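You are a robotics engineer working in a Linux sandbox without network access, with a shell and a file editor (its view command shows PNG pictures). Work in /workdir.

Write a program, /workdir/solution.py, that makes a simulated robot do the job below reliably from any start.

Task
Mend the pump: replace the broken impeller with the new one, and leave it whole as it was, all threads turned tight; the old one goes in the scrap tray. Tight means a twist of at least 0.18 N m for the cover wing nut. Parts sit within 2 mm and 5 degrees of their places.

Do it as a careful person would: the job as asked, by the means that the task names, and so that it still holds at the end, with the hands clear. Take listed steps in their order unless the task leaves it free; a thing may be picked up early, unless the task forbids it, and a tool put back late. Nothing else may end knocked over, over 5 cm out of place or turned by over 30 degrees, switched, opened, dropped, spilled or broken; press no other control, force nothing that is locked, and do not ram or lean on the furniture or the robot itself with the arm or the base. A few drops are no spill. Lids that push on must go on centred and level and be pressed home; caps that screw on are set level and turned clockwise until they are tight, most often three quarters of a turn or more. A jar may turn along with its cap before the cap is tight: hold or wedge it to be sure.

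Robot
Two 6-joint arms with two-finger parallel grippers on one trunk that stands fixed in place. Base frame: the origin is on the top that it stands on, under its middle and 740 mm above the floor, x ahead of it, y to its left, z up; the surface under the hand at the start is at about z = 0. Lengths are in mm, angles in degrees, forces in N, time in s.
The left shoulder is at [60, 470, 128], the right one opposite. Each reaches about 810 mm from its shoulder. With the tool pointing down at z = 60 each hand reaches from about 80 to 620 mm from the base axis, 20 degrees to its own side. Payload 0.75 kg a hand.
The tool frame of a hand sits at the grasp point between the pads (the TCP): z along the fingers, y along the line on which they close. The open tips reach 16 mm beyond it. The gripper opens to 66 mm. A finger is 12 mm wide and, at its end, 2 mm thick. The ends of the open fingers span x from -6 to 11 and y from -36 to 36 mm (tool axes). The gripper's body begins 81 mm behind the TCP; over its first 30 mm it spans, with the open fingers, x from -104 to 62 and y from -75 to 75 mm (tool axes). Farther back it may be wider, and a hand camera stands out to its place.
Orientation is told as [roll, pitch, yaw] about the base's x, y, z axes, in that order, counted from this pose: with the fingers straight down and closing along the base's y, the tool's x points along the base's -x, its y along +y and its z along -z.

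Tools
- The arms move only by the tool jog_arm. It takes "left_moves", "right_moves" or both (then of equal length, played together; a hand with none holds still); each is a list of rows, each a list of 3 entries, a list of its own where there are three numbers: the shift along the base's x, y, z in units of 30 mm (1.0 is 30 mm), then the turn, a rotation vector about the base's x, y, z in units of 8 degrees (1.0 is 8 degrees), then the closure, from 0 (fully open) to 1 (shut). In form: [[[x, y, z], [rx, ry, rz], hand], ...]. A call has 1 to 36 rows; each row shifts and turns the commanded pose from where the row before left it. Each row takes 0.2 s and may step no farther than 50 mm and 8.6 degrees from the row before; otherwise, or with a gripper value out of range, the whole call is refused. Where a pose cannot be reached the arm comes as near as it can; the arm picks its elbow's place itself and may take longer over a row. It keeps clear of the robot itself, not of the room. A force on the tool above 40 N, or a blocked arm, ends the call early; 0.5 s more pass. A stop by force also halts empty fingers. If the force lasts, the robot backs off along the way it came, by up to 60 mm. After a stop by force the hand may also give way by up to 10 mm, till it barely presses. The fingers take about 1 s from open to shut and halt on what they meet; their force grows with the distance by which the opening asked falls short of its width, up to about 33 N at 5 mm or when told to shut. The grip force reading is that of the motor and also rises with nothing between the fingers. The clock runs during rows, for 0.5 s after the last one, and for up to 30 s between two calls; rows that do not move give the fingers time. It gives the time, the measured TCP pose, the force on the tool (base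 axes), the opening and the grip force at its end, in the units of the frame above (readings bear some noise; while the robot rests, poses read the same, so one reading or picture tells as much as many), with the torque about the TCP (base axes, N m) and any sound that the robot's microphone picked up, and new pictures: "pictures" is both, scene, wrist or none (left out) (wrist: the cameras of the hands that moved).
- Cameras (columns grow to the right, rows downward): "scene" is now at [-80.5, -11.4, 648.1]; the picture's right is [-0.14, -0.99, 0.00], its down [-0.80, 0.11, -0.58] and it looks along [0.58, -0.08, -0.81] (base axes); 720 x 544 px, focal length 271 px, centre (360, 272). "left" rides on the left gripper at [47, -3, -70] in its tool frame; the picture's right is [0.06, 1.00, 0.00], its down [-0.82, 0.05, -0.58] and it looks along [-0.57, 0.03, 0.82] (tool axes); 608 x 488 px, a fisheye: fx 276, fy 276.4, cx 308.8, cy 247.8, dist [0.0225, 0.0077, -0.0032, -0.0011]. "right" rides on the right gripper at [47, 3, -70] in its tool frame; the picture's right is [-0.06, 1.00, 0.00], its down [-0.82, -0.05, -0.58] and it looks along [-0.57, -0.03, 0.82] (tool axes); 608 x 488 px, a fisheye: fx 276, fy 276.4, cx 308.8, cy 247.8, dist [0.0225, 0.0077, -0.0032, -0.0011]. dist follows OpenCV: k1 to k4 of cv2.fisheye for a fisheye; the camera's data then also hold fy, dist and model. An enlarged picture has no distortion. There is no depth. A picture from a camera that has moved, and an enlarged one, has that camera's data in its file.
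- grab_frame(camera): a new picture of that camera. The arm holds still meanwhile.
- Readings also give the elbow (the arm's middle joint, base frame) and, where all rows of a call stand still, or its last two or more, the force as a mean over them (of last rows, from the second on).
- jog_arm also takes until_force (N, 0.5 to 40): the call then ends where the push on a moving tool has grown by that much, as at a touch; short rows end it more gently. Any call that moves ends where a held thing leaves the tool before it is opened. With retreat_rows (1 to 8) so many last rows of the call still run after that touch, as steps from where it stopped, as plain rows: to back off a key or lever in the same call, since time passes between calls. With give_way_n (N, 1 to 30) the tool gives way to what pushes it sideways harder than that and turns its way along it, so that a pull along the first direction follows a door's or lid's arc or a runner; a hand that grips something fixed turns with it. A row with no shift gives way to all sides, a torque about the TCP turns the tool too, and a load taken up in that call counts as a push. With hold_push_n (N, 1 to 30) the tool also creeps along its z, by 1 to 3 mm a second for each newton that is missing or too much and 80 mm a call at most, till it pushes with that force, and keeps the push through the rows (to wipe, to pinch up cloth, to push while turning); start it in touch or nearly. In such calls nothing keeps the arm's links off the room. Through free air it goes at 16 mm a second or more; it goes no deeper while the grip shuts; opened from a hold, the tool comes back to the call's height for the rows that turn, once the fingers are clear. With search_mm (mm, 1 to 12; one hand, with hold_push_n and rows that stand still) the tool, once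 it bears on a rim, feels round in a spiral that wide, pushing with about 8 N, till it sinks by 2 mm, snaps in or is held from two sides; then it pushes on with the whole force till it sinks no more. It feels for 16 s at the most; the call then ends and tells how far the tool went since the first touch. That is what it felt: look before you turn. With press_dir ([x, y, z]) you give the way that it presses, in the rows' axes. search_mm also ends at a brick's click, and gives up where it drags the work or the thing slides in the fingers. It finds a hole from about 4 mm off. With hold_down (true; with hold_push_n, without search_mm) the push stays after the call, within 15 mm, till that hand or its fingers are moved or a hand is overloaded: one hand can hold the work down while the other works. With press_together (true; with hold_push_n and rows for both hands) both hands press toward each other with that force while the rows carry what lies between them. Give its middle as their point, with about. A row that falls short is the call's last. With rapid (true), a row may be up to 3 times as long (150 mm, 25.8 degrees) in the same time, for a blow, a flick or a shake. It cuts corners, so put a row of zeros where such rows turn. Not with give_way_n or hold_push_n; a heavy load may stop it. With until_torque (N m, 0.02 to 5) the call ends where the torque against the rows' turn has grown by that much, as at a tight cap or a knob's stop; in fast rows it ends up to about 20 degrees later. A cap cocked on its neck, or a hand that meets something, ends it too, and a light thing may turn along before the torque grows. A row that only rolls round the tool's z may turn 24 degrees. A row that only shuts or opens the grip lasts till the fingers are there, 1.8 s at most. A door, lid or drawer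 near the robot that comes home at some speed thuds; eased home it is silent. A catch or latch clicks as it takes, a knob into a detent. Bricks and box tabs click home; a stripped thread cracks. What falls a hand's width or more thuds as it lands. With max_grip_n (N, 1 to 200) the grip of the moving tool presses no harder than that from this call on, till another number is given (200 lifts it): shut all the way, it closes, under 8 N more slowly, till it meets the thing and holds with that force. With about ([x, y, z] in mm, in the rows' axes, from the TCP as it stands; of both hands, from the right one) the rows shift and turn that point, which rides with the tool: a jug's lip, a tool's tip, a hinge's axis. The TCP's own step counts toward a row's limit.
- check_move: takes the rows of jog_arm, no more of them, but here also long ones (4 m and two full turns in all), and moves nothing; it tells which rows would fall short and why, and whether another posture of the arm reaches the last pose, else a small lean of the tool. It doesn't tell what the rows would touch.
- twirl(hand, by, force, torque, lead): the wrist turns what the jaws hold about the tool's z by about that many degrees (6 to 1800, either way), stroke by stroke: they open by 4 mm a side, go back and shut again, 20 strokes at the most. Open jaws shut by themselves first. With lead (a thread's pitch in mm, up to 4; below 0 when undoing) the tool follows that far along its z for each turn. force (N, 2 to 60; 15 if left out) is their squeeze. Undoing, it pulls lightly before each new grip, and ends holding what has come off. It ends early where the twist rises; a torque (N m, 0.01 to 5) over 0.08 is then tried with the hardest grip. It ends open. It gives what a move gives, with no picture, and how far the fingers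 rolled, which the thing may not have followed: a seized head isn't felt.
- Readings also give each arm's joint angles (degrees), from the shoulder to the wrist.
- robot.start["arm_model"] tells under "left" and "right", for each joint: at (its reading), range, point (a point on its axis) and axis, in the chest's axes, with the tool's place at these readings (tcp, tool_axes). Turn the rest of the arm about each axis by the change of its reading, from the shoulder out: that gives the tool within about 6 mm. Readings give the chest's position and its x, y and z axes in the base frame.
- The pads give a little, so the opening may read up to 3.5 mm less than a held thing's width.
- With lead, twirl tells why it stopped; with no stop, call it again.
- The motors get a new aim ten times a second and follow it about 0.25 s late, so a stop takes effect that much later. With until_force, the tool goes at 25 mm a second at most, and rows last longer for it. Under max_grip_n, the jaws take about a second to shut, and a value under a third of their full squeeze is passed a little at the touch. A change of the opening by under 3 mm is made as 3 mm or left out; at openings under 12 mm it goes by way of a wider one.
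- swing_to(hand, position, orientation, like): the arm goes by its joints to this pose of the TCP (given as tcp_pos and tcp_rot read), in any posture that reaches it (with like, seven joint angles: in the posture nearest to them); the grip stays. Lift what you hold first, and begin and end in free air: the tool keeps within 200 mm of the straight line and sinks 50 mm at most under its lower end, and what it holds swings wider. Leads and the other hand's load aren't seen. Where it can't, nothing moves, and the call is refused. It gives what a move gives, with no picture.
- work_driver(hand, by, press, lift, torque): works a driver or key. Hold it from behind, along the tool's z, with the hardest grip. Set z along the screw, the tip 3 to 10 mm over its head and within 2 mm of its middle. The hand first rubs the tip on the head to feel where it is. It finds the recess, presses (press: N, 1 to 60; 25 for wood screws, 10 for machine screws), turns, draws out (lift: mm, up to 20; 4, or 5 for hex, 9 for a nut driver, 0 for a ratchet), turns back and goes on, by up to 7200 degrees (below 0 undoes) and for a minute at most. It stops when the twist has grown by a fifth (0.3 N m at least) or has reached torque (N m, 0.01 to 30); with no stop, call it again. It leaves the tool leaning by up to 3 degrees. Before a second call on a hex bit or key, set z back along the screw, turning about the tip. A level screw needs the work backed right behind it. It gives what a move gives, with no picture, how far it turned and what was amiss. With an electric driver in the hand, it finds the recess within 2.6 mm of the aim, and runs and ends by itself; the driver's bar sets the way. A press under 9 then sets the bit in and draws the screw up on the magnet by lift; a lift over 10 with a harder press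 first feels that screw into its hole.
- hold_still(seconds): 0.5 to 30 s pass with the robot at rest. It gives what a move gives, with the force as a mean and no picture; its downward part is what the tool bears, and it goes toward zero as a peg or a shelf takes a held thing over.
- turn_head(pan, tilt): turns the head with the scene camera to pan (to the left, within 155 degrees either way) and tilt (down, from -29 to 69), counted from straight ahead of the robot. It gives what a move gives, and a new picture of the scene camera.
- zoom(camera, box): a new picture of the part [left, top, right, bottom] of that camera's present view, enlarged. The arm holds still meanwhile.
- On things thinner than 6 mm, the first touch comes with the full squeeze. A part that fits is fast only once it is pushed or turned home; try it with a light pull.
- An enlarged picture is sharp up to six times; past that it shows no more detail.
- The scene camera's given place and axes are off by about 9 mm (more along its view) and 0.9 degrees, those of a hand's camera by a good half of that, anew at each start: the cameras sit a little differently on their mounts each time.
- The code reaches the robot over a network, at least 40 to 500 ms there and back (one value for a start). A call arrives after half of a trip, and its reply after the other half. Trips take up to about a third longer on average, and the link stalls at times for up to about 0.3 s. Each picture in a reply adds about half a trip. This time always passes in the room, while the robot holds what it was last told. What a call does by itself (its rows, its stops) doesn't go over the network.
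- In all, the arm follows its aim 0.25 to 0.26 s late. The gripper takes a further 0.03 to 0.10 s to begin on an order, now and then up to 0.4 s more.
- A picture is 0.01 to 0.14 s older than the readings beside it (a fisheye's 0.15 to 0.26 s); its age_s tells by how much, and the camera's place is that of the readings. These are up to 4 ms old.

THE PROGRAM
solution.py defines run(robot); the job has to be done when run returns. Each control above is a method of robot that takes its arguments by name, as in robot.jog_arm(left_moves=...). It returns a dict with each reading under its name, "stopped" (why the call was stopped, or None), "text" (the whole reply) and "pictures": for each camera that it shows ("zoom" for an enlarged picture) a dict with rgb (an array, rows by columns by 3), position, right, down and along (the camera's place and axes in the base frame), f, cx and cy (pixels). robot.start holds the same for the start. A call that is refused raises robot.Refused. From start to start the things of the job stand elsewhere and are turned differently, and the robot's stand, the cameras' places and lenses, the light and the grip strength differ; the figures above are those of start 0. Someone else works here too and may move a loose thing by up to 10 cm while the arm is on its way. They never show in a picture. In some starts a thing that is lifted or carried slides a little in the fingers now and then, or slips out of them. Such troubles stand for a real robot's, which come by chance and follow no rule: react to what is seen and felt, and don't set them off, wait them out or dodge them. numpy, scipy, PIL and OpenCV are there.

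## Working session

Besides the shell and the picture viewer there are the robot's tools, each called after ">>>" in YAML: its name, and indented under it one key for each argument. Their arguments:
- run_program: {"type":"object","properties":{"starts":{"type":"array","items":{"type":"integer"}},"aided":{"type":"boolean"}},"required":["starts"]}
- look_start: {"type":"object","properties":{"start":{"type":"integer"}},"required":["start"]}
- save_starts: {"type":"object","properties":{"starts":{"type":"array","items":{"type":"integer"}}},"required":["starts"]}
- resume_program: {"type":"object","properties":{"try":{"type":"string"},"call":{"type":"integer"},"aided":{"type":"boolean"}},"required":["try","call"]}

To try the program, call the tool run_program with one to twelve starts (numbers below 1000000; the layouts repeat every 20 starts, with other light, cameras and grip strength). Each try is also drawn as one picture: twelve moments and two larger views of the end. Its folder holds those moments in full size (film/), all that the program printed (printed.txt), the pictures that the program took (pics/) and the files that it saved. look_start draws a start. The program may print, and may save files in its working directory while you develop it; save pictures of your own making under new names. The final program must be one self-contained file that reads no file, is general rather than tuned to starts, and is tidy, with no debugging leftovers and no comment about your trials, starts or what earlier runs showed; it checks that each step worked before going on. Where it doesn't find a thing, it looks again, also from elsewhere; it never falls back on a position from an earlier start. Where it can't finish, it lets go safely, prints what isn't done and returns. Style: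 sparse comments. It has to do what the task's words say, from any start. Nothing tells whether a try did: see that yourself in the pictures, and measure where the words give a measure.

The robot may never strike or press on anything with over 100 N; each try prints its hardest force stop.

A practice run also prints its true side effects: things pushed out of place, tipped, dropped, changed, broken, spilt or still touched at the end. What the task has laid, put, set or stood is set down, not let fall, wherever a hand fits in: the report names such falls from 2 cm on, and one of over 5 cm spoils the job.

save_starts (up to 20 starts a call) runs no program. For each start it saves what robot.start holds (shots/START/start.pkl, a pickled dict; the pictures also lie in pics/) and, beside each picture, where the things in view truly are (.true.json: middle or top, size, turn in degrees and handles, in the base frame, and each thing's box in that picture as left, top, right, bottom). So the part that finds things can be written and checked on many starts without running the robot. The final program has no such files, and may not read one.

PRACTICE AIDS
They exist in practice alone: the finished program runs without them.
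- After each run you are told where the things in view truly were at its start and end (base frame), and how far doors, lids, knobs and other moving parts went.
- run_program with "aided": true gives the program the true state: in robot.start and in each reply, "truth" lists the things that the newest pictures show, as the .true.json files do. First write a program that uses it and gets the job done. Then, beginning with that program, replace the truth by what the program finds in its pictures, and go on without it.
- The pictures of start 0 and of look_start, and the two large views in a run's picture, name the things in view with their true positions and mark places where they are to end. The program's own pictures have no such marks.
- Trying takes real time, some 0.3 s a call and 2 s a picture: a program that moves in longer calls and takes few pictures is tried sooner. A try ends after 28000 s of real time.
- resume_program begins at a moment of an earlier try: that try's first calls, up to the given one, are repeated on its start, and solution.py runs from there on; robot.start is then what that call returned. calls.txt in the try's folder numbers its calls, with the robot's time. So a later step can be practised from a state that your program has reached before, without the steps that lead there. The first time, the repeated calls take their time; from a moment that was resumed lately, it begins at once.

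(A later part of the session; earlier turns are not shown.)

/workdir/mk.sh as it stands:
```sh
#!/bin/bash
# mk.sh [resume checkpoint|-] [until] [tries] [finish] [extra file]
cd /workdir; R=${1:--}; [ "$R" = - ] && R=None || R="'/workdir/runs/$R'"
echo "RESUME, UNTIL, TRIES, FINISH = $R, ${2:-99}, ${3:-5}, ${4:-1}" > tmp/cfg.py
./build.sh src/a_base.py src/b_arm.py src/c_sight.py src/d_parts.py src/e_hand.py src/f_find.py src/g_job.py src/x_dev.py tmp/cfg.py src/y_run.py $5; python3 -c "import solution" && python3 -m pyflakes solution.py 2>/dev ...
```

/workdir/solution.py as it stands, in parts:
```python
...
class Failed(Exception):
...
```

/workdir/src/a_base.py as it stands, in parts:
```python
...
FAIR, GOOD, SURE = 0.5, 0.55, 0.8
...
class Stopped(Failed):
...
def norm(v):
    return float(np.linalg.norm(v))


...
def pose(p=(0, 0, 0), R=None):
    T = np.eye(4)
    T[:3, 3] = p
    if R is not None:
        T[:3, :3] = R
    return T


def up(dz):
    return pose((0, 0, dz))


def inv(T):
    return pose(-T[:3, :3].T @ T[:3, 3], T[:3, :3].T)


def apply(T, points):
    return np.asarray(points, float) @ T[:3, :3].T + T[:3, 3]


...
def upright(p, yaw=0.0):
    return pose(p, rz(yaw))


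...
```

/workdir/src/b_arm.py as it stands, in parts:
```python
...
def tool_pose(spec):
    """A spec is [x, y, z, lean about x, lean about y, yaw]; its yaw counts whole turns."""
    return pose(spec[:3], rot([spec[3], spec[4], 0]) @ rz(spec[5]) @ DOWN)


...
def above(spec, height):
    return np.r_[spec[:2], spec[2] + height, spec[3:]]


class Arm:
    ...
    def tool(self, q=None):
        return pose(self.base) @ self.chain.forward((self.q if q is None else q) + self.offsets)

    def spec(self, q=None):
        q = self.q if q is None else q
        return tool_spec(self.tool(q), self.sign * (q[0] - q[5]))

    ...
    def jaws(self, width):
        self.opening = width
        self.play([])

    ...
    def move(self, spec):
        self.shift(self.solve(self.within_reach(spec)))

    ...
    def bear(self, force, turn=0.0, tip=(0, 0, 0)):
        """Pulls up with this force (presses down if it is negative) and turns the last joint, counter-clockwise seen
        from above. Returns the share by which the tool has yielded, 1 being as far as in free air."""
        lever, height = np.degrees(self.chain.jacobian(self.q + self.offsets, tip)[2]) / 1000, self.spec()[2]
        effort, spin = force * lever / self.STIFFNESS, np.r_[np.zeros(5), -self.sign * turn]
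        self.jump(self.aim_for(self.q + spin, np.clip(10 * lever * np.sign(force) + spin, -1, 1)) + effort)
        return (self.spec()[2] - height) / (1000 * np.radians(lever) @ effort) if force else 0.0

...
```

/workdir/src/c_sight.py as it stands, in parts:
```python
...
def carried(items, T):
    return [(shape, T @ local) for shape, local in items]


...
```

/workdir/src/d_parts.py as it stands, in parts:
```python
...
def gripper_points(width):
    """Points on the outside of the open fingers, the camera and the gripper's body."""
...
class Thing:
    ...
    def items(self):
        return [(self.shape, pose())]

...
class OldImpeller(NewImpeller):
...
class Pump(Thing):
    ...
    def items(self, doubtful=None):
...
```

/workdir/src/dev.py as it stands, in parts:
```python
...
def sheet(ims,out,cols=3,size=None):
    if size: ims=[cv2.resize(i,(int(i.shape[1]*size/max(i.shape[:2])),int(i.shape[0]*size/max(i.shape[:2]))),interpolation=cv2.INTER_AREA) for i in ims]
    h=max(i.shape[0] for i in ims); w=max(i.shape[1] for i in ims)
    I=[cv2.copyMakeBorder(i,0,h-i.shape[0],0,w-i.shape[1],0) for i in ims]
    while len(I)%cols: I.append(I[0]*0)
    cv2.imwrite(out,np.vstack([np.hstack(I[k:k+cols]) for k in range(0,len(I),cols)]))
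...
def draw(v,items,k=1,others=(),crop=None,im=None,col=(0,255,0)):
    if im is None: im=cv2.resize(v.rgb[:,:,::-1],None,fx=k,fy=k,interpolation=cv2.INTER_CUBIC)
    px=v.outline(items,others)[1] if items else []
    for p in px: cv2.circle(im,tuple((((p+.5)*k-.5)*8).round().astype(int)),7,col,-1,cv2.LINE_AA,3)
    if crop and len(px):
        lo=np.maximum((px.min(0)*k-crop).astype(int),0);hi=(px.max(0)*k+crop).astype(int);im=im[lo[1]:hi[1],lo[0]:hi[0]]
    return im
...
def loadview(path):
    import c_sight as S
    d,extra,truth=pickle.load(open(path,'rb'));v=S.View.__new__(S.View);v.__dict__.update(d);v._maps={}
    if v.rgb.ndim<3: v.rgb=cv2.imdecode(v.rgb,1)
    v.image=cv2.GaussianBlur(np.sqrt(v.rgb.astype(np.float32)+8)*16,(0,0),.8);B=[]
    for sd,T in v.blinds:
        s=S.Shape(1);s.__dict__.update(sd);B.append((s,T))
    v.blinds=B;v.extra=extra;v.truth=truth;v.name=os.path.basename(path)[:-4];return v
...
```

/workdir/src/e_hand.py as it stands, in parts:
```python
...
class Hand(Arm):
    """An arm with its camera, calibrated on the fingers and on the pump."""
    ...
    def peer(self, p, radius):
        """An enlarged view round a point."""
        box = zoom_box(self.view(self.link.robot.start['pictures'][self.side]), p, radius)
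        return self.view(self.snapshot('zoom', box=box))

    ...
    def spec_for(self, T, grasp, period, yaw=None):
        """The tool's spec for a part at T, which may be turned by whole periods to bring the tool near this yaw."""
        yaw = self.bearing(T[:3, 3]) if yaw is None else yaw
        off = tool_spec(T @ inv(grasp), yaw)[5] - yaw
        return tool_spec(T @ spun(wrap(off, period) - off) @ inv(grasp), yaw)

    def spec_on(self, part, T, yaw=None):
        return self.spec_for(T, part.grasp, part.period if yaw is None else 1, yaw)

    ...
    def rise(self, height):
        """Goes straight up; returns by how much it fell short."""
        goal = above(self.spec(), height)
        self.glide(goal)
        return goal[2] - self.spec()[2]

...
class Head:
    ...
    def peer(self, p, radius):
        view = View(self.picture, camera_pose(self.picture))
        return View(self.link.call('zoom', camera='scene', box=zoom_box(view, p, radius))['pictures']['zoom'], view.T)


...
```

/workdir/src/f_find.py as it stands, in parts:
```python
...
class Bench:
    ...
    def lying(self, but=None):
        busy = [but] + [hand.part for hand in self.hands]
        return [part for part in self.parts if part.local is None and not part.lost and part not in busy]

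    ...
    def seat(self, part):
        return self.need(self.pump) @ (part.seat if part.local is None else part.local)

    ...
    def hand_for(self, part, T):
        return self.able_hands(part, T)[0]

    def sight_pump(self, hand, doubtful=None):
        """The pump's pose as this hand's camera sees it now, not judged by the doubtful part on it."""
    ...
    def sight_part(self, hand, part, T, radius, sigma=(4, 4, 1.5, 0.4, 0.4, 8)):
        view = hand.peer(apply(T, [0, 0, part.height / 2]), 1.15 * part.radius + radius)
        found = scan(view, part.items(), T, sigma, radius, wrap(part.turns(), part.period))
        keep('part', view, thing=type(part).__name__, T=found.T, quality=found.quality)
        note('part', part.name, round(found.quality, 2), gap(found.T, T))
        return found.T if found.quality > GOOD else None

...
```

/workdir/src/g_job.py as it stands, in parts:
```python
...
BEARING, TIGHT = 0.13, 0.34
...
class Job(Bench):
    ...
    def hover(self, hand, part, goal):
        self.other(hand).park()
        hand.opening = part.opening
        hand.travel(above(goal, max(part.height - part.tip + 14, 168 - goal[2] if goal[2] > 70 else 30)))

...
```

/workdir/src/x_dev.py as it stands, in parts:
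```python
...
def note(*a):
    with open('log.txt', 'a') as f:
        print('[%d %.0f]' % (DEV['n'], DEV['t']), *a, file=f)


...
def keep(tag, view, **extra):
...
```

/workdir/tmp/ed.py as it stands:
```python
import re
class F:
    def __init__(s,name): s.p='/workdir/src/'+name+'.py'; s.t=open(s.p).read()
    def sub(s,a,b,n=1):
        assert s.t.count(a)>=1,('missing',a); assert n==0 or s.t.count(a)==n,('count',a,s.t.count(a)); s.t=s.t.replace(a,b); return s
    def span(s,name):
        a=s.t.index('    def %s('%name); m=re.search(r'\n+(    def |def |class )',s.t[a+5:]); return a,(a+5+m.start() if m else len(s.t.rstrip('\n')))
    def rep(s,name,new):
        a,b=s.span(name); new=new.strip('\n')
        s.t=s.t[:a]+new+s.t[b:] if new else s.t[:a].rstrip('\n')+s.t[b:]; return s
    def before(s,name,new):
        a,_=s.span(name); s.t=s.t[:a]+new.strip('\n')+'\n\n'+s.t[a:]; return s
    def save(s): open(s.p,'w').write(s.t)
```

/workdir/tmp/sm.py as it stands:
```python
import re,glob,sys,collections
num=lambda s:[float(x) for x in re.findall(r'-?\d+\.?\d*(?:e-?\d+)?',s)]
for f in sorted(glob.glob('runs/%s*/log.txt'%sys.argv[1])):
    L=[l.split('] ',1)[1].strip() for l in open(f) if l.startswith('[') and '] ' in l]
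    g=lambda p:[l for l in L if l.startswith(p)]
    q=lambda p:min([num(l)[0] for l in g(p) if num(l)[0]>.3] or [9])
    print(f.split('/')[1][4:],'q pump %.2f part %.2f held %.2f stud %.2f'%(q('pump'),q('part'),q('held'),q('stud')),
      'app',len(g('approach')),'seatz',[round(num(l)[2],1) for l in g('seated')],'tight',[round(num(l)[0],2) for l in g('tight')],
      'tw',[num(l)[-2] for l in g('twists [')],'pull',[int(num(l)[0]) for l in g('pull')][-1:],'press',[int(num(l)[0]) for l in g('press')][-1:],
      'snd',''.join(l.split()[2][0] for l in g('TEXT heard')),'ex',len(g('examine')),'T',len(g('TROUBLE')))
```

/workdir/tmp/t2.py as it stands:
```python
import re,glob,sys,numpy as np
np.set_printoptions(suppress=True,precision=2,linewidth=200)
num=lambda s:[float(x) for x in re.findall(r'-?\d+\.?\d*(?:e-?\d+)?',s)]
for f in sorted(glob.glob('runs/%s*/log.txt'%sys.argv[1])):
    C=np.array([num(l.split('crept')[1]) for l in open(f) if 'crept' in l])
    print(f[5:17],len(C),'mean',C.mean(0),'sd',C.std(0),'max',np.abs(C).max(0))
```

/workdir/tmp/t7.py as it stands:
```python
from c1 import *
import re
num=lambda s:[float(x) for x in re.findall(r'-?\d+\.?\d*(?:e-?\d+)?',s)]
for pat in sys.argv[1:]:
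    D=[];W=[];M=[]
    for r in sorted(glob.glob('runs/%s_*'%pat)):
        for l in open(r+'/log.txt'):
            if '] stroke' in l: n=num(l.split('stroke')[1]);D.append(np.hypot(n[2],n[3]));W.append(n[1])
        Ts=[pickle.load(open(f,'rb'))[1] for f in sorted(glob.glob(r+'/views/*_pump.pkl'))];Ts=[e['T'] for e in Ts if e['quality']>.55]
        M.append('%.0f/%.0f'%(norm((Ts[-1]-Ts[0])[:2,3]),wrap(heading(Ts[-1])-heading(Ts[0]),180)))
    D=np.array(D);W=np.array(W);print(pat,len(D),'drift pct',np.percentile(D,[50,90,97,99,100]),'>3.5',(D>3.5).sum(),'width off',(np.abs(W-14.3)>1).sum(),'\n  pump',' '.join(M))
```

```bash
cd /workdir; cat > tmp/e1.py <<'EOF'
from ed import F
F('d_parts').sub("105, 13.2, 20, 50, 31, 90","105, 13.2, 14, 50, 31, 90").save()
f=F('f_find')
f.sub("""        taken = [(part.T, 15) for part in self.lying(thing)] + [(S, 15) for S in thing.decoys] + [(S, 62) for _, S in others[:1]]
""","""        taken = [(S, 15) for S in [part.T for part in self.lying(thing)] + thing.decoys]
        taken += [(S, 62) for _, S in others[:1]] + [(pose(), 70)]
""")
f.sub("sigma=(4, 4, 1.5, 0.4, 0.4, 8)):","sigma=(4, 4, 1.5, 0.4, 0.4, 8), least=GOOD):")
f.sub("""        return found.T if found.quality > GOOD else None

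    def sight_held""","""        return found.T if found.quality > least else None

    def sight_held""")
f.save()
g=F('g_job')
g.sub("""        goal = hand.spec_for(pose(p), hand.grasp, 1)
        hand.move(above(goal, 8))
""","""        goal = hand.spec_for(pose(p), hand.grasp, 1)
        goal[2] += max(p[2] + 1 - apply(tool_pose(goal), gripper_points(part.width))[:, 2].min(), 0)
        hand.move(above(goal, 8))
""")
g.rep('wind','''
    def wind(self, hand, yaw, step, force=0.0):
        """Turns the tool to this yaw in steps, unless it is pulled aside; tells whether the twist has risen."""
        start = hand.spec()
        for _ in range(int(abs(yaw - start[5]) / step) + 1):
            hand.bear(force, np.clip(yaw - hand.spec()[5], -step, step))
            if abs(hand.moment[2]) > BEARING:
                return True
            if norm(hand.spec()[:2] - start[:2]) > 4:
                note('pulled aside', hand.spec() - start)
                break
        return False
''')
g.sub("""            keep('touch', hand.peer(apply(seat, [0, 0, 10]), 1.1 * part.radius + 12), tool=hand.tool(), grasp=hand.grasp, seat=seat)
""","")
g.sub("""                    part.T, part.lost, hand.part = upright(hand.tool()[:3, 3] * [1, 1, 0]), True, None
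""","""                    part.T, part.lost, hand.part = upright(hand.tool()[:3, 3] * [1, 1, 0]), True, None
                    self.dropped = part if norm(part.T[:3, 3] - self.pump.T[:3, 3]) < 130 else None
""")
g.sub("""                hand.rise(175 - hand.spec()[2])
""","""                hand.rise(175 - hand.spec()[2])
        if self.dropped:
            self.look_on_pump(self.dropped)
            self.dropped = None
""")
g.before('recover','''
    def look_on_pump(self, part):
        """A part that has slipped out near the pump may have fallen back onto its guide."""
        hand = self.hand_for(part, self.seat(part))
        self.hover(hand, part, above(hand.spec_on(part, self.seat(part)), part.entry))
        self.sight_pump(hand)
        for height in (0, part.entry):
            T = self.sight_part(hand, part, self.seat(part) @ up(height), 0.3 * part.radius, (3, 3, 4, 4, 4, 8), 0.72)
            if T is not None:
                part.local, part.lost = inv(self.pump.T) @ T, False
                return
''')
g.sub("""class Job(Bench):
""","""class Job(Bench):
    dropped = None

""")
g.save()
EOF
python3 tmp/e1.py; grep -n "sight_pump" src/g_job.py | head -20; ls runs | tail -15; ./lg 043_start79 0 100000 "trim |crept|examine|settled" | grep -n -A25 "STEP 3" | head -60
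```

```text
77:        T = self.sight_pump(hand) @ part.local
196:        self.sight_pump(hand)
198:        T = self.sight_pump(hand) @ cap.local
276:        T = self.sight_nut(hand, nut, self.sight_pump(hand) @ nut.local)
301:        seat = self.sight_pump(hand) @ part.seat
390:            self.sight_pump(hand)
393:        part.local = inv(self.sight_pump(hand, part)) @ T
450:        self.sight_pump(hand)
040_start78
041_start77
042_start77
043_start117
043_start76
043_start79
043_start80
043_start81
043_start82
043_start83
043_start84
043_start85
043_start86
043_start87
043_start97
108:[352 534] STEP 3 take off the cover wall 1170
109-[355 540] pump 0.77 [-3.24 -4.46 -0.17 0.19 -0.13 -3.79]
110-[363 550] grip cover 30.9 [-0.14 0.51 0.47 -0.07 -0.03 0.05] 1
111-[367 554] STOPPED jog_arm stopped in row 5 (left hand): the held thing left the tool; the commanded pose is now the measured one
112-[367 554] TROUBLE stopped in row 5 (left hand): the held thing left the tool; the commanded pose is now the measured one
113-[627 1154] STEP 4 take off the lint screen wall 2524
114-[630 1194] pump 0.43 [-0.26 0.84 -0.11 0.04 -0.18 -0.33]
115-[630 1194] TROUBLE the pump is not where it was
116-[701 1472] pump 0.46 [0.2 -0.18 -0.14 0.05 -0.15 -0.04]
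117-[701 1472] TROUBLE the pump is not where it was
118-[969 2470] pump 0.21 [0.02 0.71 -2.23 -0.78 -0.81 -0.47]
119-[969 2470] TROUBLE the pump is not where it was
120-[1313 3717] TEXT right hand out of reach, approached as far as the arm can: row 13 (row 13: the arm would meet the robot's body; short by 4.0 mm and 0.0 degrees) None
121-[1314 3717] pump 0.44 [-11.36 4.03 0.27 -0.65 -0.24 7.62]
122-[1314 3717] TROUBLE the pump is not where it was
123-[1611 4862] pump 0.15 [-0.96 0.76 -1.5 -0.06 0.45 1.62]
124-[1611 4862] TROUBLE the pump is not where it was
125-[1612 4867] END wall 9656
```

```bash
cd /workdir; cat > tmp/e1.py <<'EOF'
from ed import F
g=F('g_job')
g.rep('look_on_pump','''
    def look_on_pump(self, part):
        """A part that has slipped out near the pump may have fallen back onto its guide."""
        hand = self.hand_for(part, self.seat(part))
        self.hover(hand, part, above(hand.spec_on(part, self.seat(part)), part.entry))
        for height in (0, part.entry):
            T = self.sight_part(hand, part, self.seat(part) @ up(height), 0.3 * part.radius, (3, 3, 4, 4, 4, 8), 0.72)
            if T is not None:
                return self.note_on_pump(hand, part, T)
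        return None
''')
g.before('sits','''
    def note_on_pump(self, hand, part, T):
        part.local, part.lost = inv(self.pump.T) @ T, False
        part.local = inv(self.sight_pump(hand, part)) @ T
''')
g.sub("""        part.local = inv(self.pump.T) @ T
        part.local = inv(self.sight_pump(hand, part)) @ T
        note('seated'""","""        self.note_on_pump(hand, part, T)
        note('seated'""")
g.save()
EOF
python3 tmp/e1.py
cat > tmp/xk.py <<'EOF'
_travel = Hand.travel
DROPPED = set()
def travel(self, goal, skyline=160.0):
    p = self.part
    if p and p.name in ('cover', 'lint screen', 'broken impeller') and p.name not in DROPPED and self.spec()[2] > 80:
        DROPPED.add(p.name)
        note('INJ drop', p.name, self.spec()); self.jaws(p.opening); self.opening = 0
        raise Stopped('dropped')
    _travel(self, goal, skyline)
Hand.travel = travel
EOF
./mk.sh - 99 5 1 tmp/xk.py
```

```text
(no output)
```

>>> run_program:
  starts: [79,137,121]

```text
start 79: the program ran to its end; ended at 1940 s after 1681 calls; force stops 0; side effects: none; picture: runs/044_start79/film.png
truly, at the start (base frame, mm): drain pump middle [242.0, 56.0, 59.0], turned -42.0 degrees; new impeller middle [380.0, -150.0, 16.0], turned -90.0 degrees; lint screen middle [236.0, 49.0, 112.0], turned -42.0 degrees; pump cover middle [236.0, 49.0, 125.0], turned -42.0 degrees; cover wing nut middle [192.0, 89.0, 120.0], turned -42.0 degrees; cover wing nut middle [281.0, 9.0, 120.0], turned -42.0 degrees; scrap tray top [310.0, 297.0, 4.0], turned -88.0 degrees; blue parts tray middle [335.0, -200.0, 8.0], turned -90.0 degrees; scrap tray middle [310.0, 297.0, 18.0], turned -88.0 degrees; drain pump leaflet middle [565.0, 130.0, 133.0], turned -88.0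 degrees; yellow t-shirt middle [437.0, 536.0, 34.0], its own corners (two of the hem, then the upper outer ends) [[437.0, 467.0, 2.0], [437.0, 524.0, 1.0], [530.0, 565.0, 1.0], [355.0, 477.0, 5.0]], the middle of its top edge [442.0, 627.0, 2.0], 21% lying open
truly, at the end (base frame, mm): drain pump middle [243.0, 55.0, 59.0], turned -43.0 degrees; new impeller middle [380.0, -150.0, 16.0], turned -90.0 degrees; lint screen middle [291.0, 182.0, 12.0], turned -52.0 degrees; pump cover middle [82.0, 161.0, 20.0], turned 2.0 degrees; shaft cap middle [136.0, 263.0, 7.0], turned 173.0 degrees; cover wing nut middle [208.0, 299.0, 10.0], turned -51.0 degrees; cover wing nut middle [191.0, 231.0, 10.0], turned -63.0 degrees; broken impeller middle [236.0, 49.0, 72.0], turned -47.0 degrees; scrap tray top [312.0, 297.0, 4.0], turned -88.0 degrees; scrap tray middle [312.0, 297.0, 18.0], turned -88.0 degrees; blue parts tray middle [335.0, -200.0, 8.0], turned -90.0 degrees; yellow t-shirt middle [437.0, 536.0, 34.0], its own corners (two of the hem, then the upper outer ends) [[437.0, 467.0, 2.0], [437.0, 524.0, 1.0], [530.0, 565.0, 1.0], [355.0, 477.0, 5.0]], the middle of its top edge [442.0, 627.0, 2.0], 21% lying open; drain pump leaflet middle [565.0, 130.0, 133.0], turned -88.0 degrees
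Trouble: dropped
Trouble: stopped in row 1 (left hand): the held thing left the tool; the commanded pose is now the measured one
Trouble: dropped
Trouble: dropped
Trouble: the broken impeller cannot be found
Trouble: the broken impeller cannot be found
Trouble: the broken impeller cannot be found
Trouble: the broken impeller cannot be found
Not done: put the broken impeller in the scrap tray

start 137: the program ran to its end; ended at 1603 s after 926 calls; force stops 0; side effects: none; picture: runs/044_start137/film.png
truly, at the start (base frame, mm): drain pump middle [351.0, -12.0, 59.0], turned -88.0 degrees; new impeller middle [389.0, -238.0, 16.0], turned -91.0 degrees; lint screen middle [342.0, -12.0, 112.0], turned -88.0 degrees; pump cover middle [342.0, -12.0, 125.0], turned -88.0 degrees; cover wing nut middle [340.0, 48.0, 120.0], turned -88.0 degrees; cover wing nut middle [344.0, -72.0, 120.0], turned -88.0 degrees; scrap tray top [332.0, 186.0, 4.0], turned -60.0 degrees; drain pump leaflet middle [576.0, -109.0, 133.0], turned -89.0 degrees; scrap tray middle [332.0, 186.0, 18.0], turned -60.0 degrees; blue parts tray middle [343.0, -288.0, 8.0], turned -91.0 degrees; yellow t-shirt middle [436.0, 437.0, 34.0], its own corners (two of the hem, then the upper outer ends) [[437.0, 368.0, 2.0], [437.0, 424.0, 1.0], [530.0, 465.0, 1.0], [355.0, 378.0, 5.0]], the middle of its top edge [442.0, 528.0, 2.0], 21% lying open
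truly, at the end (base frame, mm): drain pump middle [352.0, -14.0, 59.0], turned -90.0 degrees; lint screen middle [344.0, -14.0, 112.0], turned -90.0 degrees; pump cover middle [343.0, -13.0, 125.0], turned -90.0 degrees; cover wing nut middle [343.0, 46.0, 120.0], turned 85.0 degrees; cover wing nut middle [343.0, -74.0, 120.0], turned 28.0 degrees; broken impeller middle [334.0, 186.0, 16.0], turned -56.0 degrees; scrap tray top [332.0, 186.0, 4.0], turned -60.0 degrees; blue parts tray middle [343.0, -288.0, 8.0], turned -91.0 degrees; yellow t-shirt middle [436.0, 437.0, 34.0], its own corners (two of the hem, then the upper outer ends) [[437.0, 368.0, 2.0], [437.0, 424.0, 1.0], [530.0, 465.0, 1.0], [355.0, 378.0, 5.0]], the middle of its top edge [442.0, 528.0, 2.0], 21% lying open; scrap tray middle [332.0, 186.0, 18.0], turned -60.0 degrees; drain pump leaflet middle [576.0, -109.0, 133.0], turned -89.0 degrees
Trouble: dropped
Trouble: dropped
Trouble: the fingers do not get down to the red cap
Trouble: dropped

start 121: the program ran to its end; ended at 1326 s after 950 calls; force stops 0; side effects: none; picture: runs/044_start121/film.png
truly, at the start (base frame, mm): drain pump middle [392.0, -24.0, 59.0], turned -71.0 degrees; new impeller middle [379.0, -243.0, 16.0], turned -81.0 degrees; pump cover middle [383.0, -27.0, 125.0], turned -71.0 degrees; cover wing nut middle [364.0, 30.0, 120.0], turned -71.0 degrees; cover wing nut middle [403.0, -83.0, 120.0], turned -71.0 degrees; scrap tray top [316.0, 185.0, 4.0], turned -89.0 degrees; scrap tray middle [316.0, 185.0, 18.0], turned -89.0 degrees; blue parts tray middle [342.0, -299.0, 8.0], turned -81.0 degrees; drain pump leaflet middle [599.0, -52.0, 133.0], turned -91.0 degrees;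 yellow t-shirt middle [437.0, 436.0, 34.0], its own corners (two of the hem, then the upper outer ends) [[437.0, 367.0, 2.0], [437.0, 424.0, 1.0], [530.0, 465.0, 1.0], [355.0, 377.0, 5.0]], the middle of its top edge [442.0, 527.0, 2.0], 21% lying open
truly, at the end (base frame, mm): drain pump middle [392.0, -23.0, 59.0], turned -70.0 degrees; lint screen middle [384.0, -26.0, 112.0], turned -70.0 degrees; pump cover middle [383.0, -26.0, 125.0], turned -70.0 degrees; cover wing nut middle [364.0, 30.0, 120.0], turned 86.0 degrees; cover wing nut middle [404.0, -83.0, 120.0], turned 8.0 degrees; broken impeller middle [315.0, 186.0, 16.0], turned -25.0 degrees; scrap tray top [316.0, 185.0, 4.0], turned -89.0 degrees; blue parts tray middle [342.0, -299.0, 8.0], turned -81.0 degrees; yellow t-shirt middle [437.0, 436.0, 34.0], its own corners (two of the hem, then the upper outer ends) [[437.0, 367.0, 2.0], [437.0, 424.0, 1.0], [530.0, 465.0, 1.0], [355.0, 377.0, 5.0]], the middle of its top edge [442.0, 527.0, 2.0], 21% lying open; scrap tray middle [316.0, 185.0, 18.0], turned -89.0 degrees
Trouble: dropped
Trouble: dropped
Trouble: dropped
```

```bash
cd /workdir; python3 tmp/t2.py 044; python3 tmp/sm.py 044; python3 tmp/t7.py 044; ./lg 044_start79 0 100000 "trim |crept|examine|settled|stroke|part wing|tug" | sed -n '1,200p' | grep -A70 "STEP 3" | cut -c1-170
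```

```text
044_start121 15 mean [-0.02 -0.02  0.01  0.   -0.   -0.  ] sd [0.06 0.07 0.15 0.02 0.01 0.  ] max [0.2  0.13 0.45 0.05 0.03 0.01]
044_start137 15 mean [ 0.01  0.07 -0.05  0.    0.01  0.  ] sd [0.1  0.09 0.23 0.02 0.02 0.01] max [0.27 0.23 0.55 0.04 0.05 0.03]
044_start79/ 465 mean [-0.03 -0.    0.01 -0.   -0.   -0.  ] sd [0.07 0.09 0.08 0.01 0.01 0.01] max [0.34 0.94 0.31 0.2  0.1  0.03]
start121 q pump 0.73 part 0.77 held 0.81 stud 0.88 app 6 seatz [0.7, 0.6, -0.7, -0.2] tight [0.0, 0.0] tw [0.41, 0.44] pull [9] press [10] snd ps ex 58 T 3
start137 q pump 0.73 part 0.76 held 0.72 stud 0.84 app 6 seatz [0.9, 0.7, -0.5, -0.5] tight [0.0, -0.0] tw [0.42, 0.38] pull [13] press [14] snd ps ex 5 T 4
start79 q pump 0.75 part 0.33 held 0.80 stud 9.00 app 0 seatz [] tight [] tw [] pull [13] press [] snd p ex 1171 T 8
044 118 drift pct [0.55 1.43 1.76 2.18 2.22] >3.5 0 width off 0 
  pump 1/1 1/-1 0/-0
[311 488] STEP 3 take off the cover wall 918
[314 494] pump 0.81 [-0.21 -0.51 0.2 0.03 -0.12 0.23]
[320 501] grip cover 30.9 [-0.02 0.38 0.47 -0.08 0.07 0.13] 0
[323 503] INJ drop cover [232.5 58.39 151.87 -0.02 0.13 -131.54]
[324 505] TROUBLE dropped
[330 511] STOPPED jog_arm stopped in row 1 (left hand): the held thing left the tool; the commanded pose is now the measured one
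[330 511] TROUBLE stopped in row 1 (left hand): the held thing left the tool; the commanded pose is now the measured one
[334 515] part cover 0.83 [0.14 0.38 -0.14 0.22 -0.12 0.31]
[335 515] pump 0.8 [0.03 0.79 0.62 -0.28 0. -0.12]
[338 518] pump 0.81 [-0.01 -0.03 0.56 -0.31 -0.05 0.08]
[344 526] grip cover 30.9 [0.33 0.13 0.11 0.09 0.01 -0.27] 0
[349 533] held cover 0.85 [0.59 0.36 -0.52 -0.12 0.25 0.39] width 30.9
[352 537] lay cover [-0.29 -1.15 -0.24 -0.26 0.06 0.25]
[356 540] part cover 0.9 [0.4 0.85 -1.21 0.3 -0.14 0.39]
[356 540] STEP 4 take off the lint screen wall 991
[359 545] pump 0.75 [-0.51 -0.2 0.46 -0.13 -0.18 -0.05]
[365 553] grip lint screen 12.4 [0.22 -0.22 0.24 0.14 0.01 0.04] 0
[368 555] INJ drop lint screen [236.62 58.42 133.71 0.32 0.09 -41.77]
[369 557] TROUBLE dropped
[377 567] held lint screen 0.8 [-0.67 0.23 10.85 -0.25 0.51 -0.01] width 12.4
[380 572] lay lint screen [0.87 -1.1 1.68 -0.4 -0.26 0.17]
[384 576] part lint screen 0.92 [-0.2 0.28 0.34 -0.18 -0.14 0.03]
[384 576] STEP 5 take off the red cap wall 1041
[387 581] pump 0.79 [0.38 -0.41 0.72 0.08 -0.23 -0.]
[392 591] brace 8 [0.49 0.41 -0.34] [0.5 2.7 13.8]
[393 592] brace 15 [0.71 0.32 -0.33] [1.2 3.2 20.8]
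[394 593] brace 20 [0.78 0.31 -0.34] [1.2 3.8 25.9]
[395 593] pump 0.76 [-0.08 0.03 0.49 0.17 -0.26 0.13]
[402 602] grip red cap 16.6 [0.09 -0.29 0.53 0. -0.01 0.06] 2
[403 603] TEXT heard: pop pop
[403 603] pull 9 [-0.02 -0.31 4.6 -0.37 -0.14 0.03] [-2.4 6.7 -6.] 16.6 [2. 5.6 26.8] 116.74
[404 604] pull 13 [1.04 -2.89 19.91 -2.4 -1.03 -0.01] [-0.6 0.9 -4.7] 16.6 [2.3 4.7 26.3] 116.74
[406 605] held red cap 0.91 [-0.37 -0.14 -0.02 0.07 -0.23 -0.3] width 16.6
[412 617] held red cap 0.95 [-0.06 0. -0.23 0.1 -0.59 -0.] width 16.6
[415 621] lay red cap [0.47 -1.77 0.45 -0.26 -0.13 -0.12]
[419 624] part red cap 0.94 [-0.36 0.14 0.62 -0.23 -0.32 0.03]
[419 624] STEP 6 put the broken impeller in the scrap tray wall 1125
[421 630] pump 0.76 [-0.09 0.23 0.3 -0.07 -0.15 -0.02]
[429 640] grip broken impeller 15.8 [0.18 -0.01 0.17 0.22 0.21 -0.05] 2
[433 643] held broken impeller 0.97 [0.15 0.25 -0.66 -0.08 -0.28 0.08] width 15.8
[433 643] INJ drop broken impeller [236.22 57.52 127.73 0.23 0.14 -67.73]
[434 645] TROUBLE dropped
[443 654] part broken impeller 0.65 [0.24 0.16 1.68 -0.57 -1.1 -0.23]
[444 654] part broken impeller 0.33 [-1.68 8.37 0.41 -0.62 1.81 0.02]
[752 987] TROUBLE the broken impeller cannot be found
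[1063 1304] TROUBLE the broken impeller cannot be found
[1373 1627] TROUBLE the broken impeller cannot be found
[1681 1940] TROUBLE the broken impeller cannot be found
[1681 1940] END wall 3836
```

```bash
cd /workdir; ./lg 044_start137 0 100000 "trim |crept|examine|settled|stroke|part wing|tug" | grep -A60 "STEP 3" | cut -c1-170
```

```text
[319 586] STEP 3 take off the cover wall 1087
[323 597] pump 0.8 [-0.22 -0.25 0.09 0.08 -0.02 0.34]
[329 606] grip cover 31.0 [0.09 -0.18 0.49 -0.29 0.18 0.01] 0
[332 609] INJ drop cover [343.14 -22.58 150.3 -0.44 0.29 1.46]
[333 611] TROUBLE dropped
[341 624] held cover 0.85 [-0.49 0.16 16.14 -0.29 -0.1 0.17] width 31.0
[344 630] lay cover [0.08 0.31 0.15 0.02 -0.17 0.03]
[348 634] part cover 0.85 [-0.26 -0.18 -0.77 -0.09 -0.03 0.15]
[348 634] STEP 4 take off the lint screen wall 1156
[351 641] pump 0.73 [-0.15 0.27 0.62 -0.01 -0.16 -0.03]
[359 653] grip lint screen 12.5 [-0.02 -0.85 0.17 -0.38 0.11 -0.11] 3
[362 656] INJ drop lint screen [339.96 -20.05 133.88 -0.28 0.08 91.34]
[363 658] TROUBLE dropped
[371 670] held lint screen 0.94 [-0.3 0.19 11.83 -0.25 0.05 -0.04] width 12.5
[374 677] lay lint screen [0.17 0.04 -0.15 -0.02 0.09 0.02]
[378 681] part lint screen 0.95 [0.2 -0.22 -1.05 0.2 -0.06 0.11]
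[378 681] STEP 5 take off the red cap wall 1216
[381 688] pump 0.77 [0.17 0.07 0.19 0.05 0.01 -0.06]
[386 699] brace 8 [1.54 0.11 -0.33] [2. -3. 12.3]
[387 700] brace 15 [1.55 0.13 -0.51] [1.3 -1.3 19.6]
[388 702] brace 20 [1.52 0.13 -0.63] [1.5 -1.3 24.1]
[389 703] brace 24 [1.7 -0.04 -0.54] [1.3 -1. 29.5]
[390 703] pump 0.79 [-0.17 -0.16 0.01 0.01 0.03 0.]
[393 708] short [0.65 -0.09 3.9 0.12 -0.16 0.07] [1.9 4.2 3.6]
[393 708] TROUBLE the fingers do not get down to the red cap
[406 726] pump 0.77 [0.16 -0.05 0.54 0.01 -0.01 -0.02]
[411 737] brace 8 [0.79 -0.22 -0.24] [1.6 -3.5 12.2]
[412 738] brace 15 [0.81 -0.19 -0.34] [1.2 -1.2 19.4]
[413 739] brace 20 [0.95 -0.18 -0.38] [2.3 -3.9 25.1]
[414 739] pump 0.79 [-0.13 0.1 0.4 0.04 -0.02 -0.01]
[420 749] grip red cap 16.5 [-0.12 0.2 -0.44 -0.12 0.01 -0.01] 1
[421 750] TEXT heard: pop pop
[421 750] pull 9 [0.52 0.93 7.92 0.56 -0.34 0.01] [1.7 1.2 -5.2] 16.5 [1.7 -4.7 24.2] 116.70
[422 752] pull 13 [1.88 2.78 27.34 2.61 -1.65 -0.02] [0.3 0.9 -4.4] 16.5 [2.1 -3.3 24.9] 116.70
[424 753] held red cap 0.96 [0.03 0.07 -0.48 0.17 -0.21 0.08] width 16.5
[430 767] held red cap 0.94 [-0.24 -0.03 0.43 -0.07 -0.07 -0.22] width 16.5
[433 772] lay red cap [-0.14 -0.09 0. -0.13 -0.03 -0.03]
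[437 776] part red cap 0.97 [-0.17 0.33 -0.23 0.1 -0.12 0.03]
[437 776] STEP 6 put the broken impeller in the scrap tray wall 1355
[439 781] pump 0.76 [0.1 0.33 0.2 -0.05 -0.16 0.12]
[445 791] grip broken impeller 16.0 [0.77 0.68 -1.68 0.04 -0.02 -0.14] 1
[449 795] INJ drop broken impeller [342.27 -17.91 128.12 0.2 -0.05 59.36]
[450 797] TROUBLE dropped
[459 808] part broken impeller 0.91 [-0.28 -0.39 0.71 0.15 -0.17 -0.06]
[460 808] pump 0.77 [-0.2 -0.04 0.34 -0.16 -0.14 -0.03]
[462 812] pump 0.78 [-0.04 -0.14 0.16 -0.09 -0.14 0.]
[470 825] grip broken impeller 16.0 [0.49 0.28 -0.49 -0.1 -0.06 0.01] 3
[476 834] held broken impeller 0.86 [0.05 -0.26 -0.1 0.19 -0.15 -0.02] width 16.0
[479 839] lay broken impeller [0.01 0.12 0.39 0.17 -0.27 0.03]
[483 843] part broken impeller 0.89 [0.04 -0.02 0.22 0.14 -0.05 0.08]
[486 856] part broken impeller 0.85 [0.77 1.31 0.51 -0.43 -0.19 0.17]
[493 866] grip broken impeller 16.5 [0.59 -0.31 -0.25 0.03 -0.1 -0.07] 2
[496 868] held broken impeller 0.72 [-0.32 0.62 0.5 -0.15 -0.5 0.27] width 16.5
[498 875] tray 1.0 [4.04 -0.54 0.79 0.22 -0.54 -0.01]
[500 879] held broken impeller 0.78 [1.15 0.03 -1.82 0.01 -0.07 -1.97] width 16.5
[503 884] lay broken impeller [0.86 0.37 1.38 0.2 0.07 0.22]
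[507 888] part broken impeller 0.92 [1.03 -1.13 -0.31 -0.45 -0.33 0.16]
[507 888] STEP 7 fit the new impeller wall 1507
[510 898] part new impeller 0.96 [-2.45 4.34 2.42 0.18 -0.36 -0.05]
[515 906] grip new impeller 16.2 [-0.48 0.27 -1.5 -0.26 0.17 -0.31] 0
[518 909] held new impeller 0.89 [0.52 0.63 -0.03 0.01 -0.23 -0.06] width 16.2
```

```bash
cd /workdir; cat tmp/c1.py; ls runs/044_start79/views | sed -n '1,400p' | awk -F_ '$1>=433 && $1<=446'; ls runs/044_start137/views | awk -F_ '$1>=455 && $1<=462'; ./lg 044_start121 0 100000 "trim |crept|examine|settled|stroke|part wing|tug" | grep -A6 "INJ" | cut -c1-170
```

```text
import sys,time;sys.path.insert(0,'src');sys.path.insert(0,'.')
from dev import *
import solution as S
from solution import *
S.keep=lambda tag,view,**k:None;S.note=print
class R:
    def __init__(s,k): s.start=pickle.load(open('shots/%d/start.pkl'%k,'rb'))
def load(run,k,side):
    j=Job(R(k));h=j.hands[side=='right'];out=[]
    for p in sorted(glob.glob('runs/%s/pics/*_%s.png'%(run,side)))[1:9]:
        pic=loadpic(p);T=camera_pose(pic)@inv(h.given_mount);sp=tool_spec(T,h.bearing(T[:3,3]));q=h.solve(sp);out.append((q,pic))
    return j,h,out
if __name__=='__main__':
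  for run,k,p,yaw in (('022_start5',5,None,-97),):
    v=views(run,'examine')[0];T=v.extra['T'];m=np.array([0,0,87.]);pump=upright(v.on_plane(v.project(apply(T,m)),87)-m,heading(T));print(pump[:3,3])
    for side in ('left','right'):
        j,h,shots=load(run,k,side);h.find_fingers([s[1] for s in shots]);items=j.pump.items();ims=[]
        for q,pic in shots:
            view=View(pic,h.tool(q)@h.mount,[(finger_solids(66),h.tool(q))]);res=[]
            for name,f in (('slide',lambda:slide(view,items,pump,76,5)),('sweep',lambda:sweep(view,items,[pump],48,5))):
                t=time.time();st=f();t1=time.time()
                fs=[fit([view],items,T,[30,30,30,6,6,6],(6,4,3,2,1.2,.8,.5)) for T in st];b=max(fs,key=lambda f:f.quality)
                b2=fit([view],items,b.T,[30,30,30,6,6,6],(6,4,3,2,1.2,.8,.5))
                res.append('%s %s -> %.2f %s %.1f %.1f'%(name,np.round([f.quality for f in fs],2),b2.quality,gap(b2.T@up(100),pump@up(100)).round(),t1-t,time.time()-t1))
            print(side,*res);ims.append(draw(view,carried(items,b2.T)))
        sheet(ims,'tmp/a_%s.jpg'%side,4,450)
0433_held.pkl
0443_part.pkl
0444_part.pkl
0459_part.pkl
0460_pump.pkl
0462_pump.pkl
[402 582] INJ drop cover [391.48 -14.62 150.64 -0.21 0.19 21.78]
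[403 584] TROUBLE dropped
[412 595] held cover 0.85 [0.23 0.66 15.11 -0.13 0.41 0.02] width 31.0
[415 600] lay cover [0.46 0.97 0.88 0.05 -0.2 -0.22]
[419 604] part cover 0.85 [-0.15 -0.53 0.55 0. 0.22 0.06]
[419 604] STEP 4 take off the lint screen wall 1131
[422 609] pump 0.73 [0.85 0.01 0.61 0.01 -0.1 0.07]
--
[430 618] INJ drop lint screen [388.89 -13.1 132.45 0.05 -0.08 111.88]
[431 619] TROUBLE dropped
[441 632] held lint screen 0.85 [0.22 -0.87 3.6 0.5 0.01 0.4] width 12.6
[444 635] lay lint screen [0.55 0.72 1.8 0.07 0.06 -0.16]
[448 638] part lint screen 0.92 [-0.02 0.09 0.53 0.27 0.13 -0.04]
[448 638] STEP 5 take off the red cap wall 1183
[451 644] pump 0.81 [-0.24 -0.08 0.57 0.09 0.08 -0.04]
--
[495 699] INJ drop broken impeller [390.72 -13.8 127.68 -0.15 -0.14 55.03]
[496 701] TROUBLE dropped
[506 710] part broken impeller 0.87 [0.24 0.12 0.51 0.08 -0.06 -0.02]
[507 710] pump 0.74 [-0.03 -0.04 0.15 0.1 -0.08 -0.02]
[509 714] pump 0.8 [0.07 0.16 0.46 0.06 -0.09 0.11]
[516 722] grip broken impeller 16.2 [-0.14 0.06 0.61 -0. -0.35 -0.18] 0
[523 730] held broken impeller 0.81 [0.36 0.11 -0.08 0.23 0.19 0.45] width 16.2
```

```bash
cd /workdir; sed -n 1,94p src/dev.py | grep -n "def " ; cat > tmp/k1.py <<'EOF'
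from c1 import *
ims=[]
for r,n in (('044_start79','0443'),('044_start79','0444'),('044_start137','0459'),('044_start121','0506')):
    v=loadview('runs/%s/views/%s_part.pkl'%(r,n))
    ims.append(draw(v,carried(OldImpeller().items(),v.extra['T'])))
sheet(ims,'tmp/a.jpg',4,450)
EOF
python3 tmp/k1.py
```

```text
2:def loadpic(path):
8:def sheet(ims,out,cols=3,size=None):
14:def refine(builder,G,keys,views,Ts,masks,iters=3,Rs=(3,2),R=2.5,verbose=True):
25:            def pts(mm):
36:def plot(series,w=600,h=300,title=''):
47:def draw(v,items,k=1,others=(),crop=None,im=None,col=(0,255,0)):
54:def refine2(G,keys,obs,iters=4,reach=(1.5,1,.7,.5),prior=3.,show=True):
81:def loadview(path):
89:def views(run,pat='*'):
91:def label(im,t):
93:def show(vs,out='tmp/a.jpg',cols=4,size=450,gamma=.8):
```

View /workdir/tmp/a.jpg

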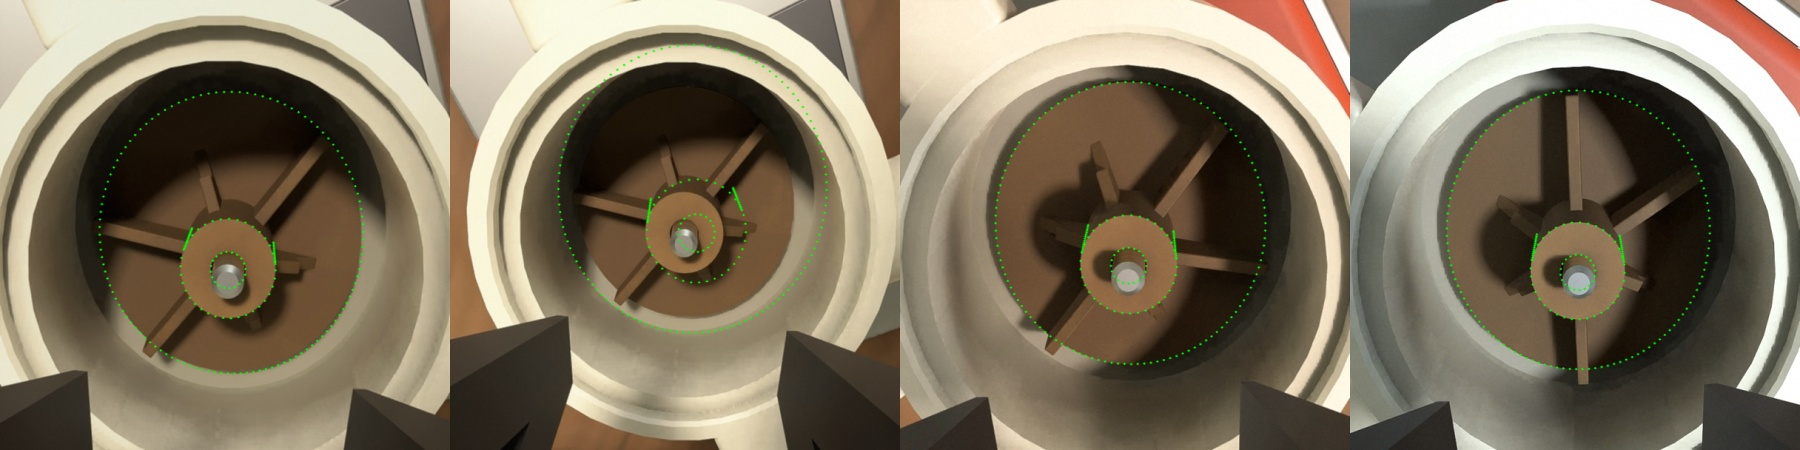

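```bash
cd /workdir; cat > tmp/e1.py <<'EOF'
from ed import F
g=F('g_job')
g.sub("""    dropped = None

""","")
g.sub("""                    self.dropped = part if norm(part.T[:3, 3] - self.pump.T[:3, 3]) < 130 else None
""","""                    part.fell, part.missing = norm(part.T[:3, 3] - self.pump.T[:3, 3]) < 130, False
""")
g.sub("""        if self.dropped:
            self.look_on_pump(self.dropped)
            self.dropped = None
""","""        for part in self.parts:
            if part.lost and part.fell:
                self.look_on_pump(part)
""")
g.rep('look_on_pump','''
    def look_on_pump(self, part):
        """A part that slipped out may be back on its guide; a fair match will do once the table has been searched."""
        hand, least = self.hand_for(part, self.seat(part)), GOOD if part.missing else 0.72
        self.hover(hand, part, above(hand.spec_on(part, self.seat(part)), part.entry))
        for height in (0, part.entry):
            T = self.sight_part(hand, part, self.seat(part) @ up(height), 0.3 * part.radius, (3, 3, 4, 4, 4, 8), least)
            if T is not None:
                self.note_on_pump(hand, part, T)
                break
''')
g.sub("""        hand.part, hand.grasp = part, inv(hand.tool()) @ T
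""","""        hand.part, hand.grasp, part.fell = part, inv(hand.tool()) @ T, False
""")
g.save()
F('f_find').sub("""        thing.decoys = []
        raise Failed('the %s cannot""","""        thing.decoys, thing.missing = [], True
        raise Failed('the %s cannot""").save()
d=F('d_parts')
d.sub("self.T, self.lost, self.vouched, self.decoys = pose((250, 0, 0)), True, True, []","self.T, self.lost, self.missing, self.vouched, self.decoys = pose((250, 0, 0)), True, False, True, []")
d.sub("self.local, self.approaches = self.seat if mounted else None, 0","self.local, self.approaches, self.fell = self.seat if mounted else None, 0, False")
d.save()
EOF
python3 tmp/e1.py; ./mk.sh - 99 5 1; grep -n "fell\|missing" solution.py
```

```text
752:        self.T, self.lost, self.missing, self.vouched, self.decoys = pose((250, 0, 0)), True, False, True, []
785:        self.local, self.approaches, self.fell = self.seat if mounted else None, 0, False
996:        """Goes straight up; returns by how much it fell short."""
1162:        thing.decoys, thing.missing = [], True
1343:        hand.part, hand.grasp, part.fell = part, inv(hand.tool()) @ T, False
1741:        hand, least = self.hand_for(part, self.seat(part)), GOOD if part.missing else 0.72
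1757:                    part.fell, part.missing = norm(part.T[:3, 3] - self.pump.T[:3, 3]) < 130, False
1768:            if part.lost and part.fell:
```

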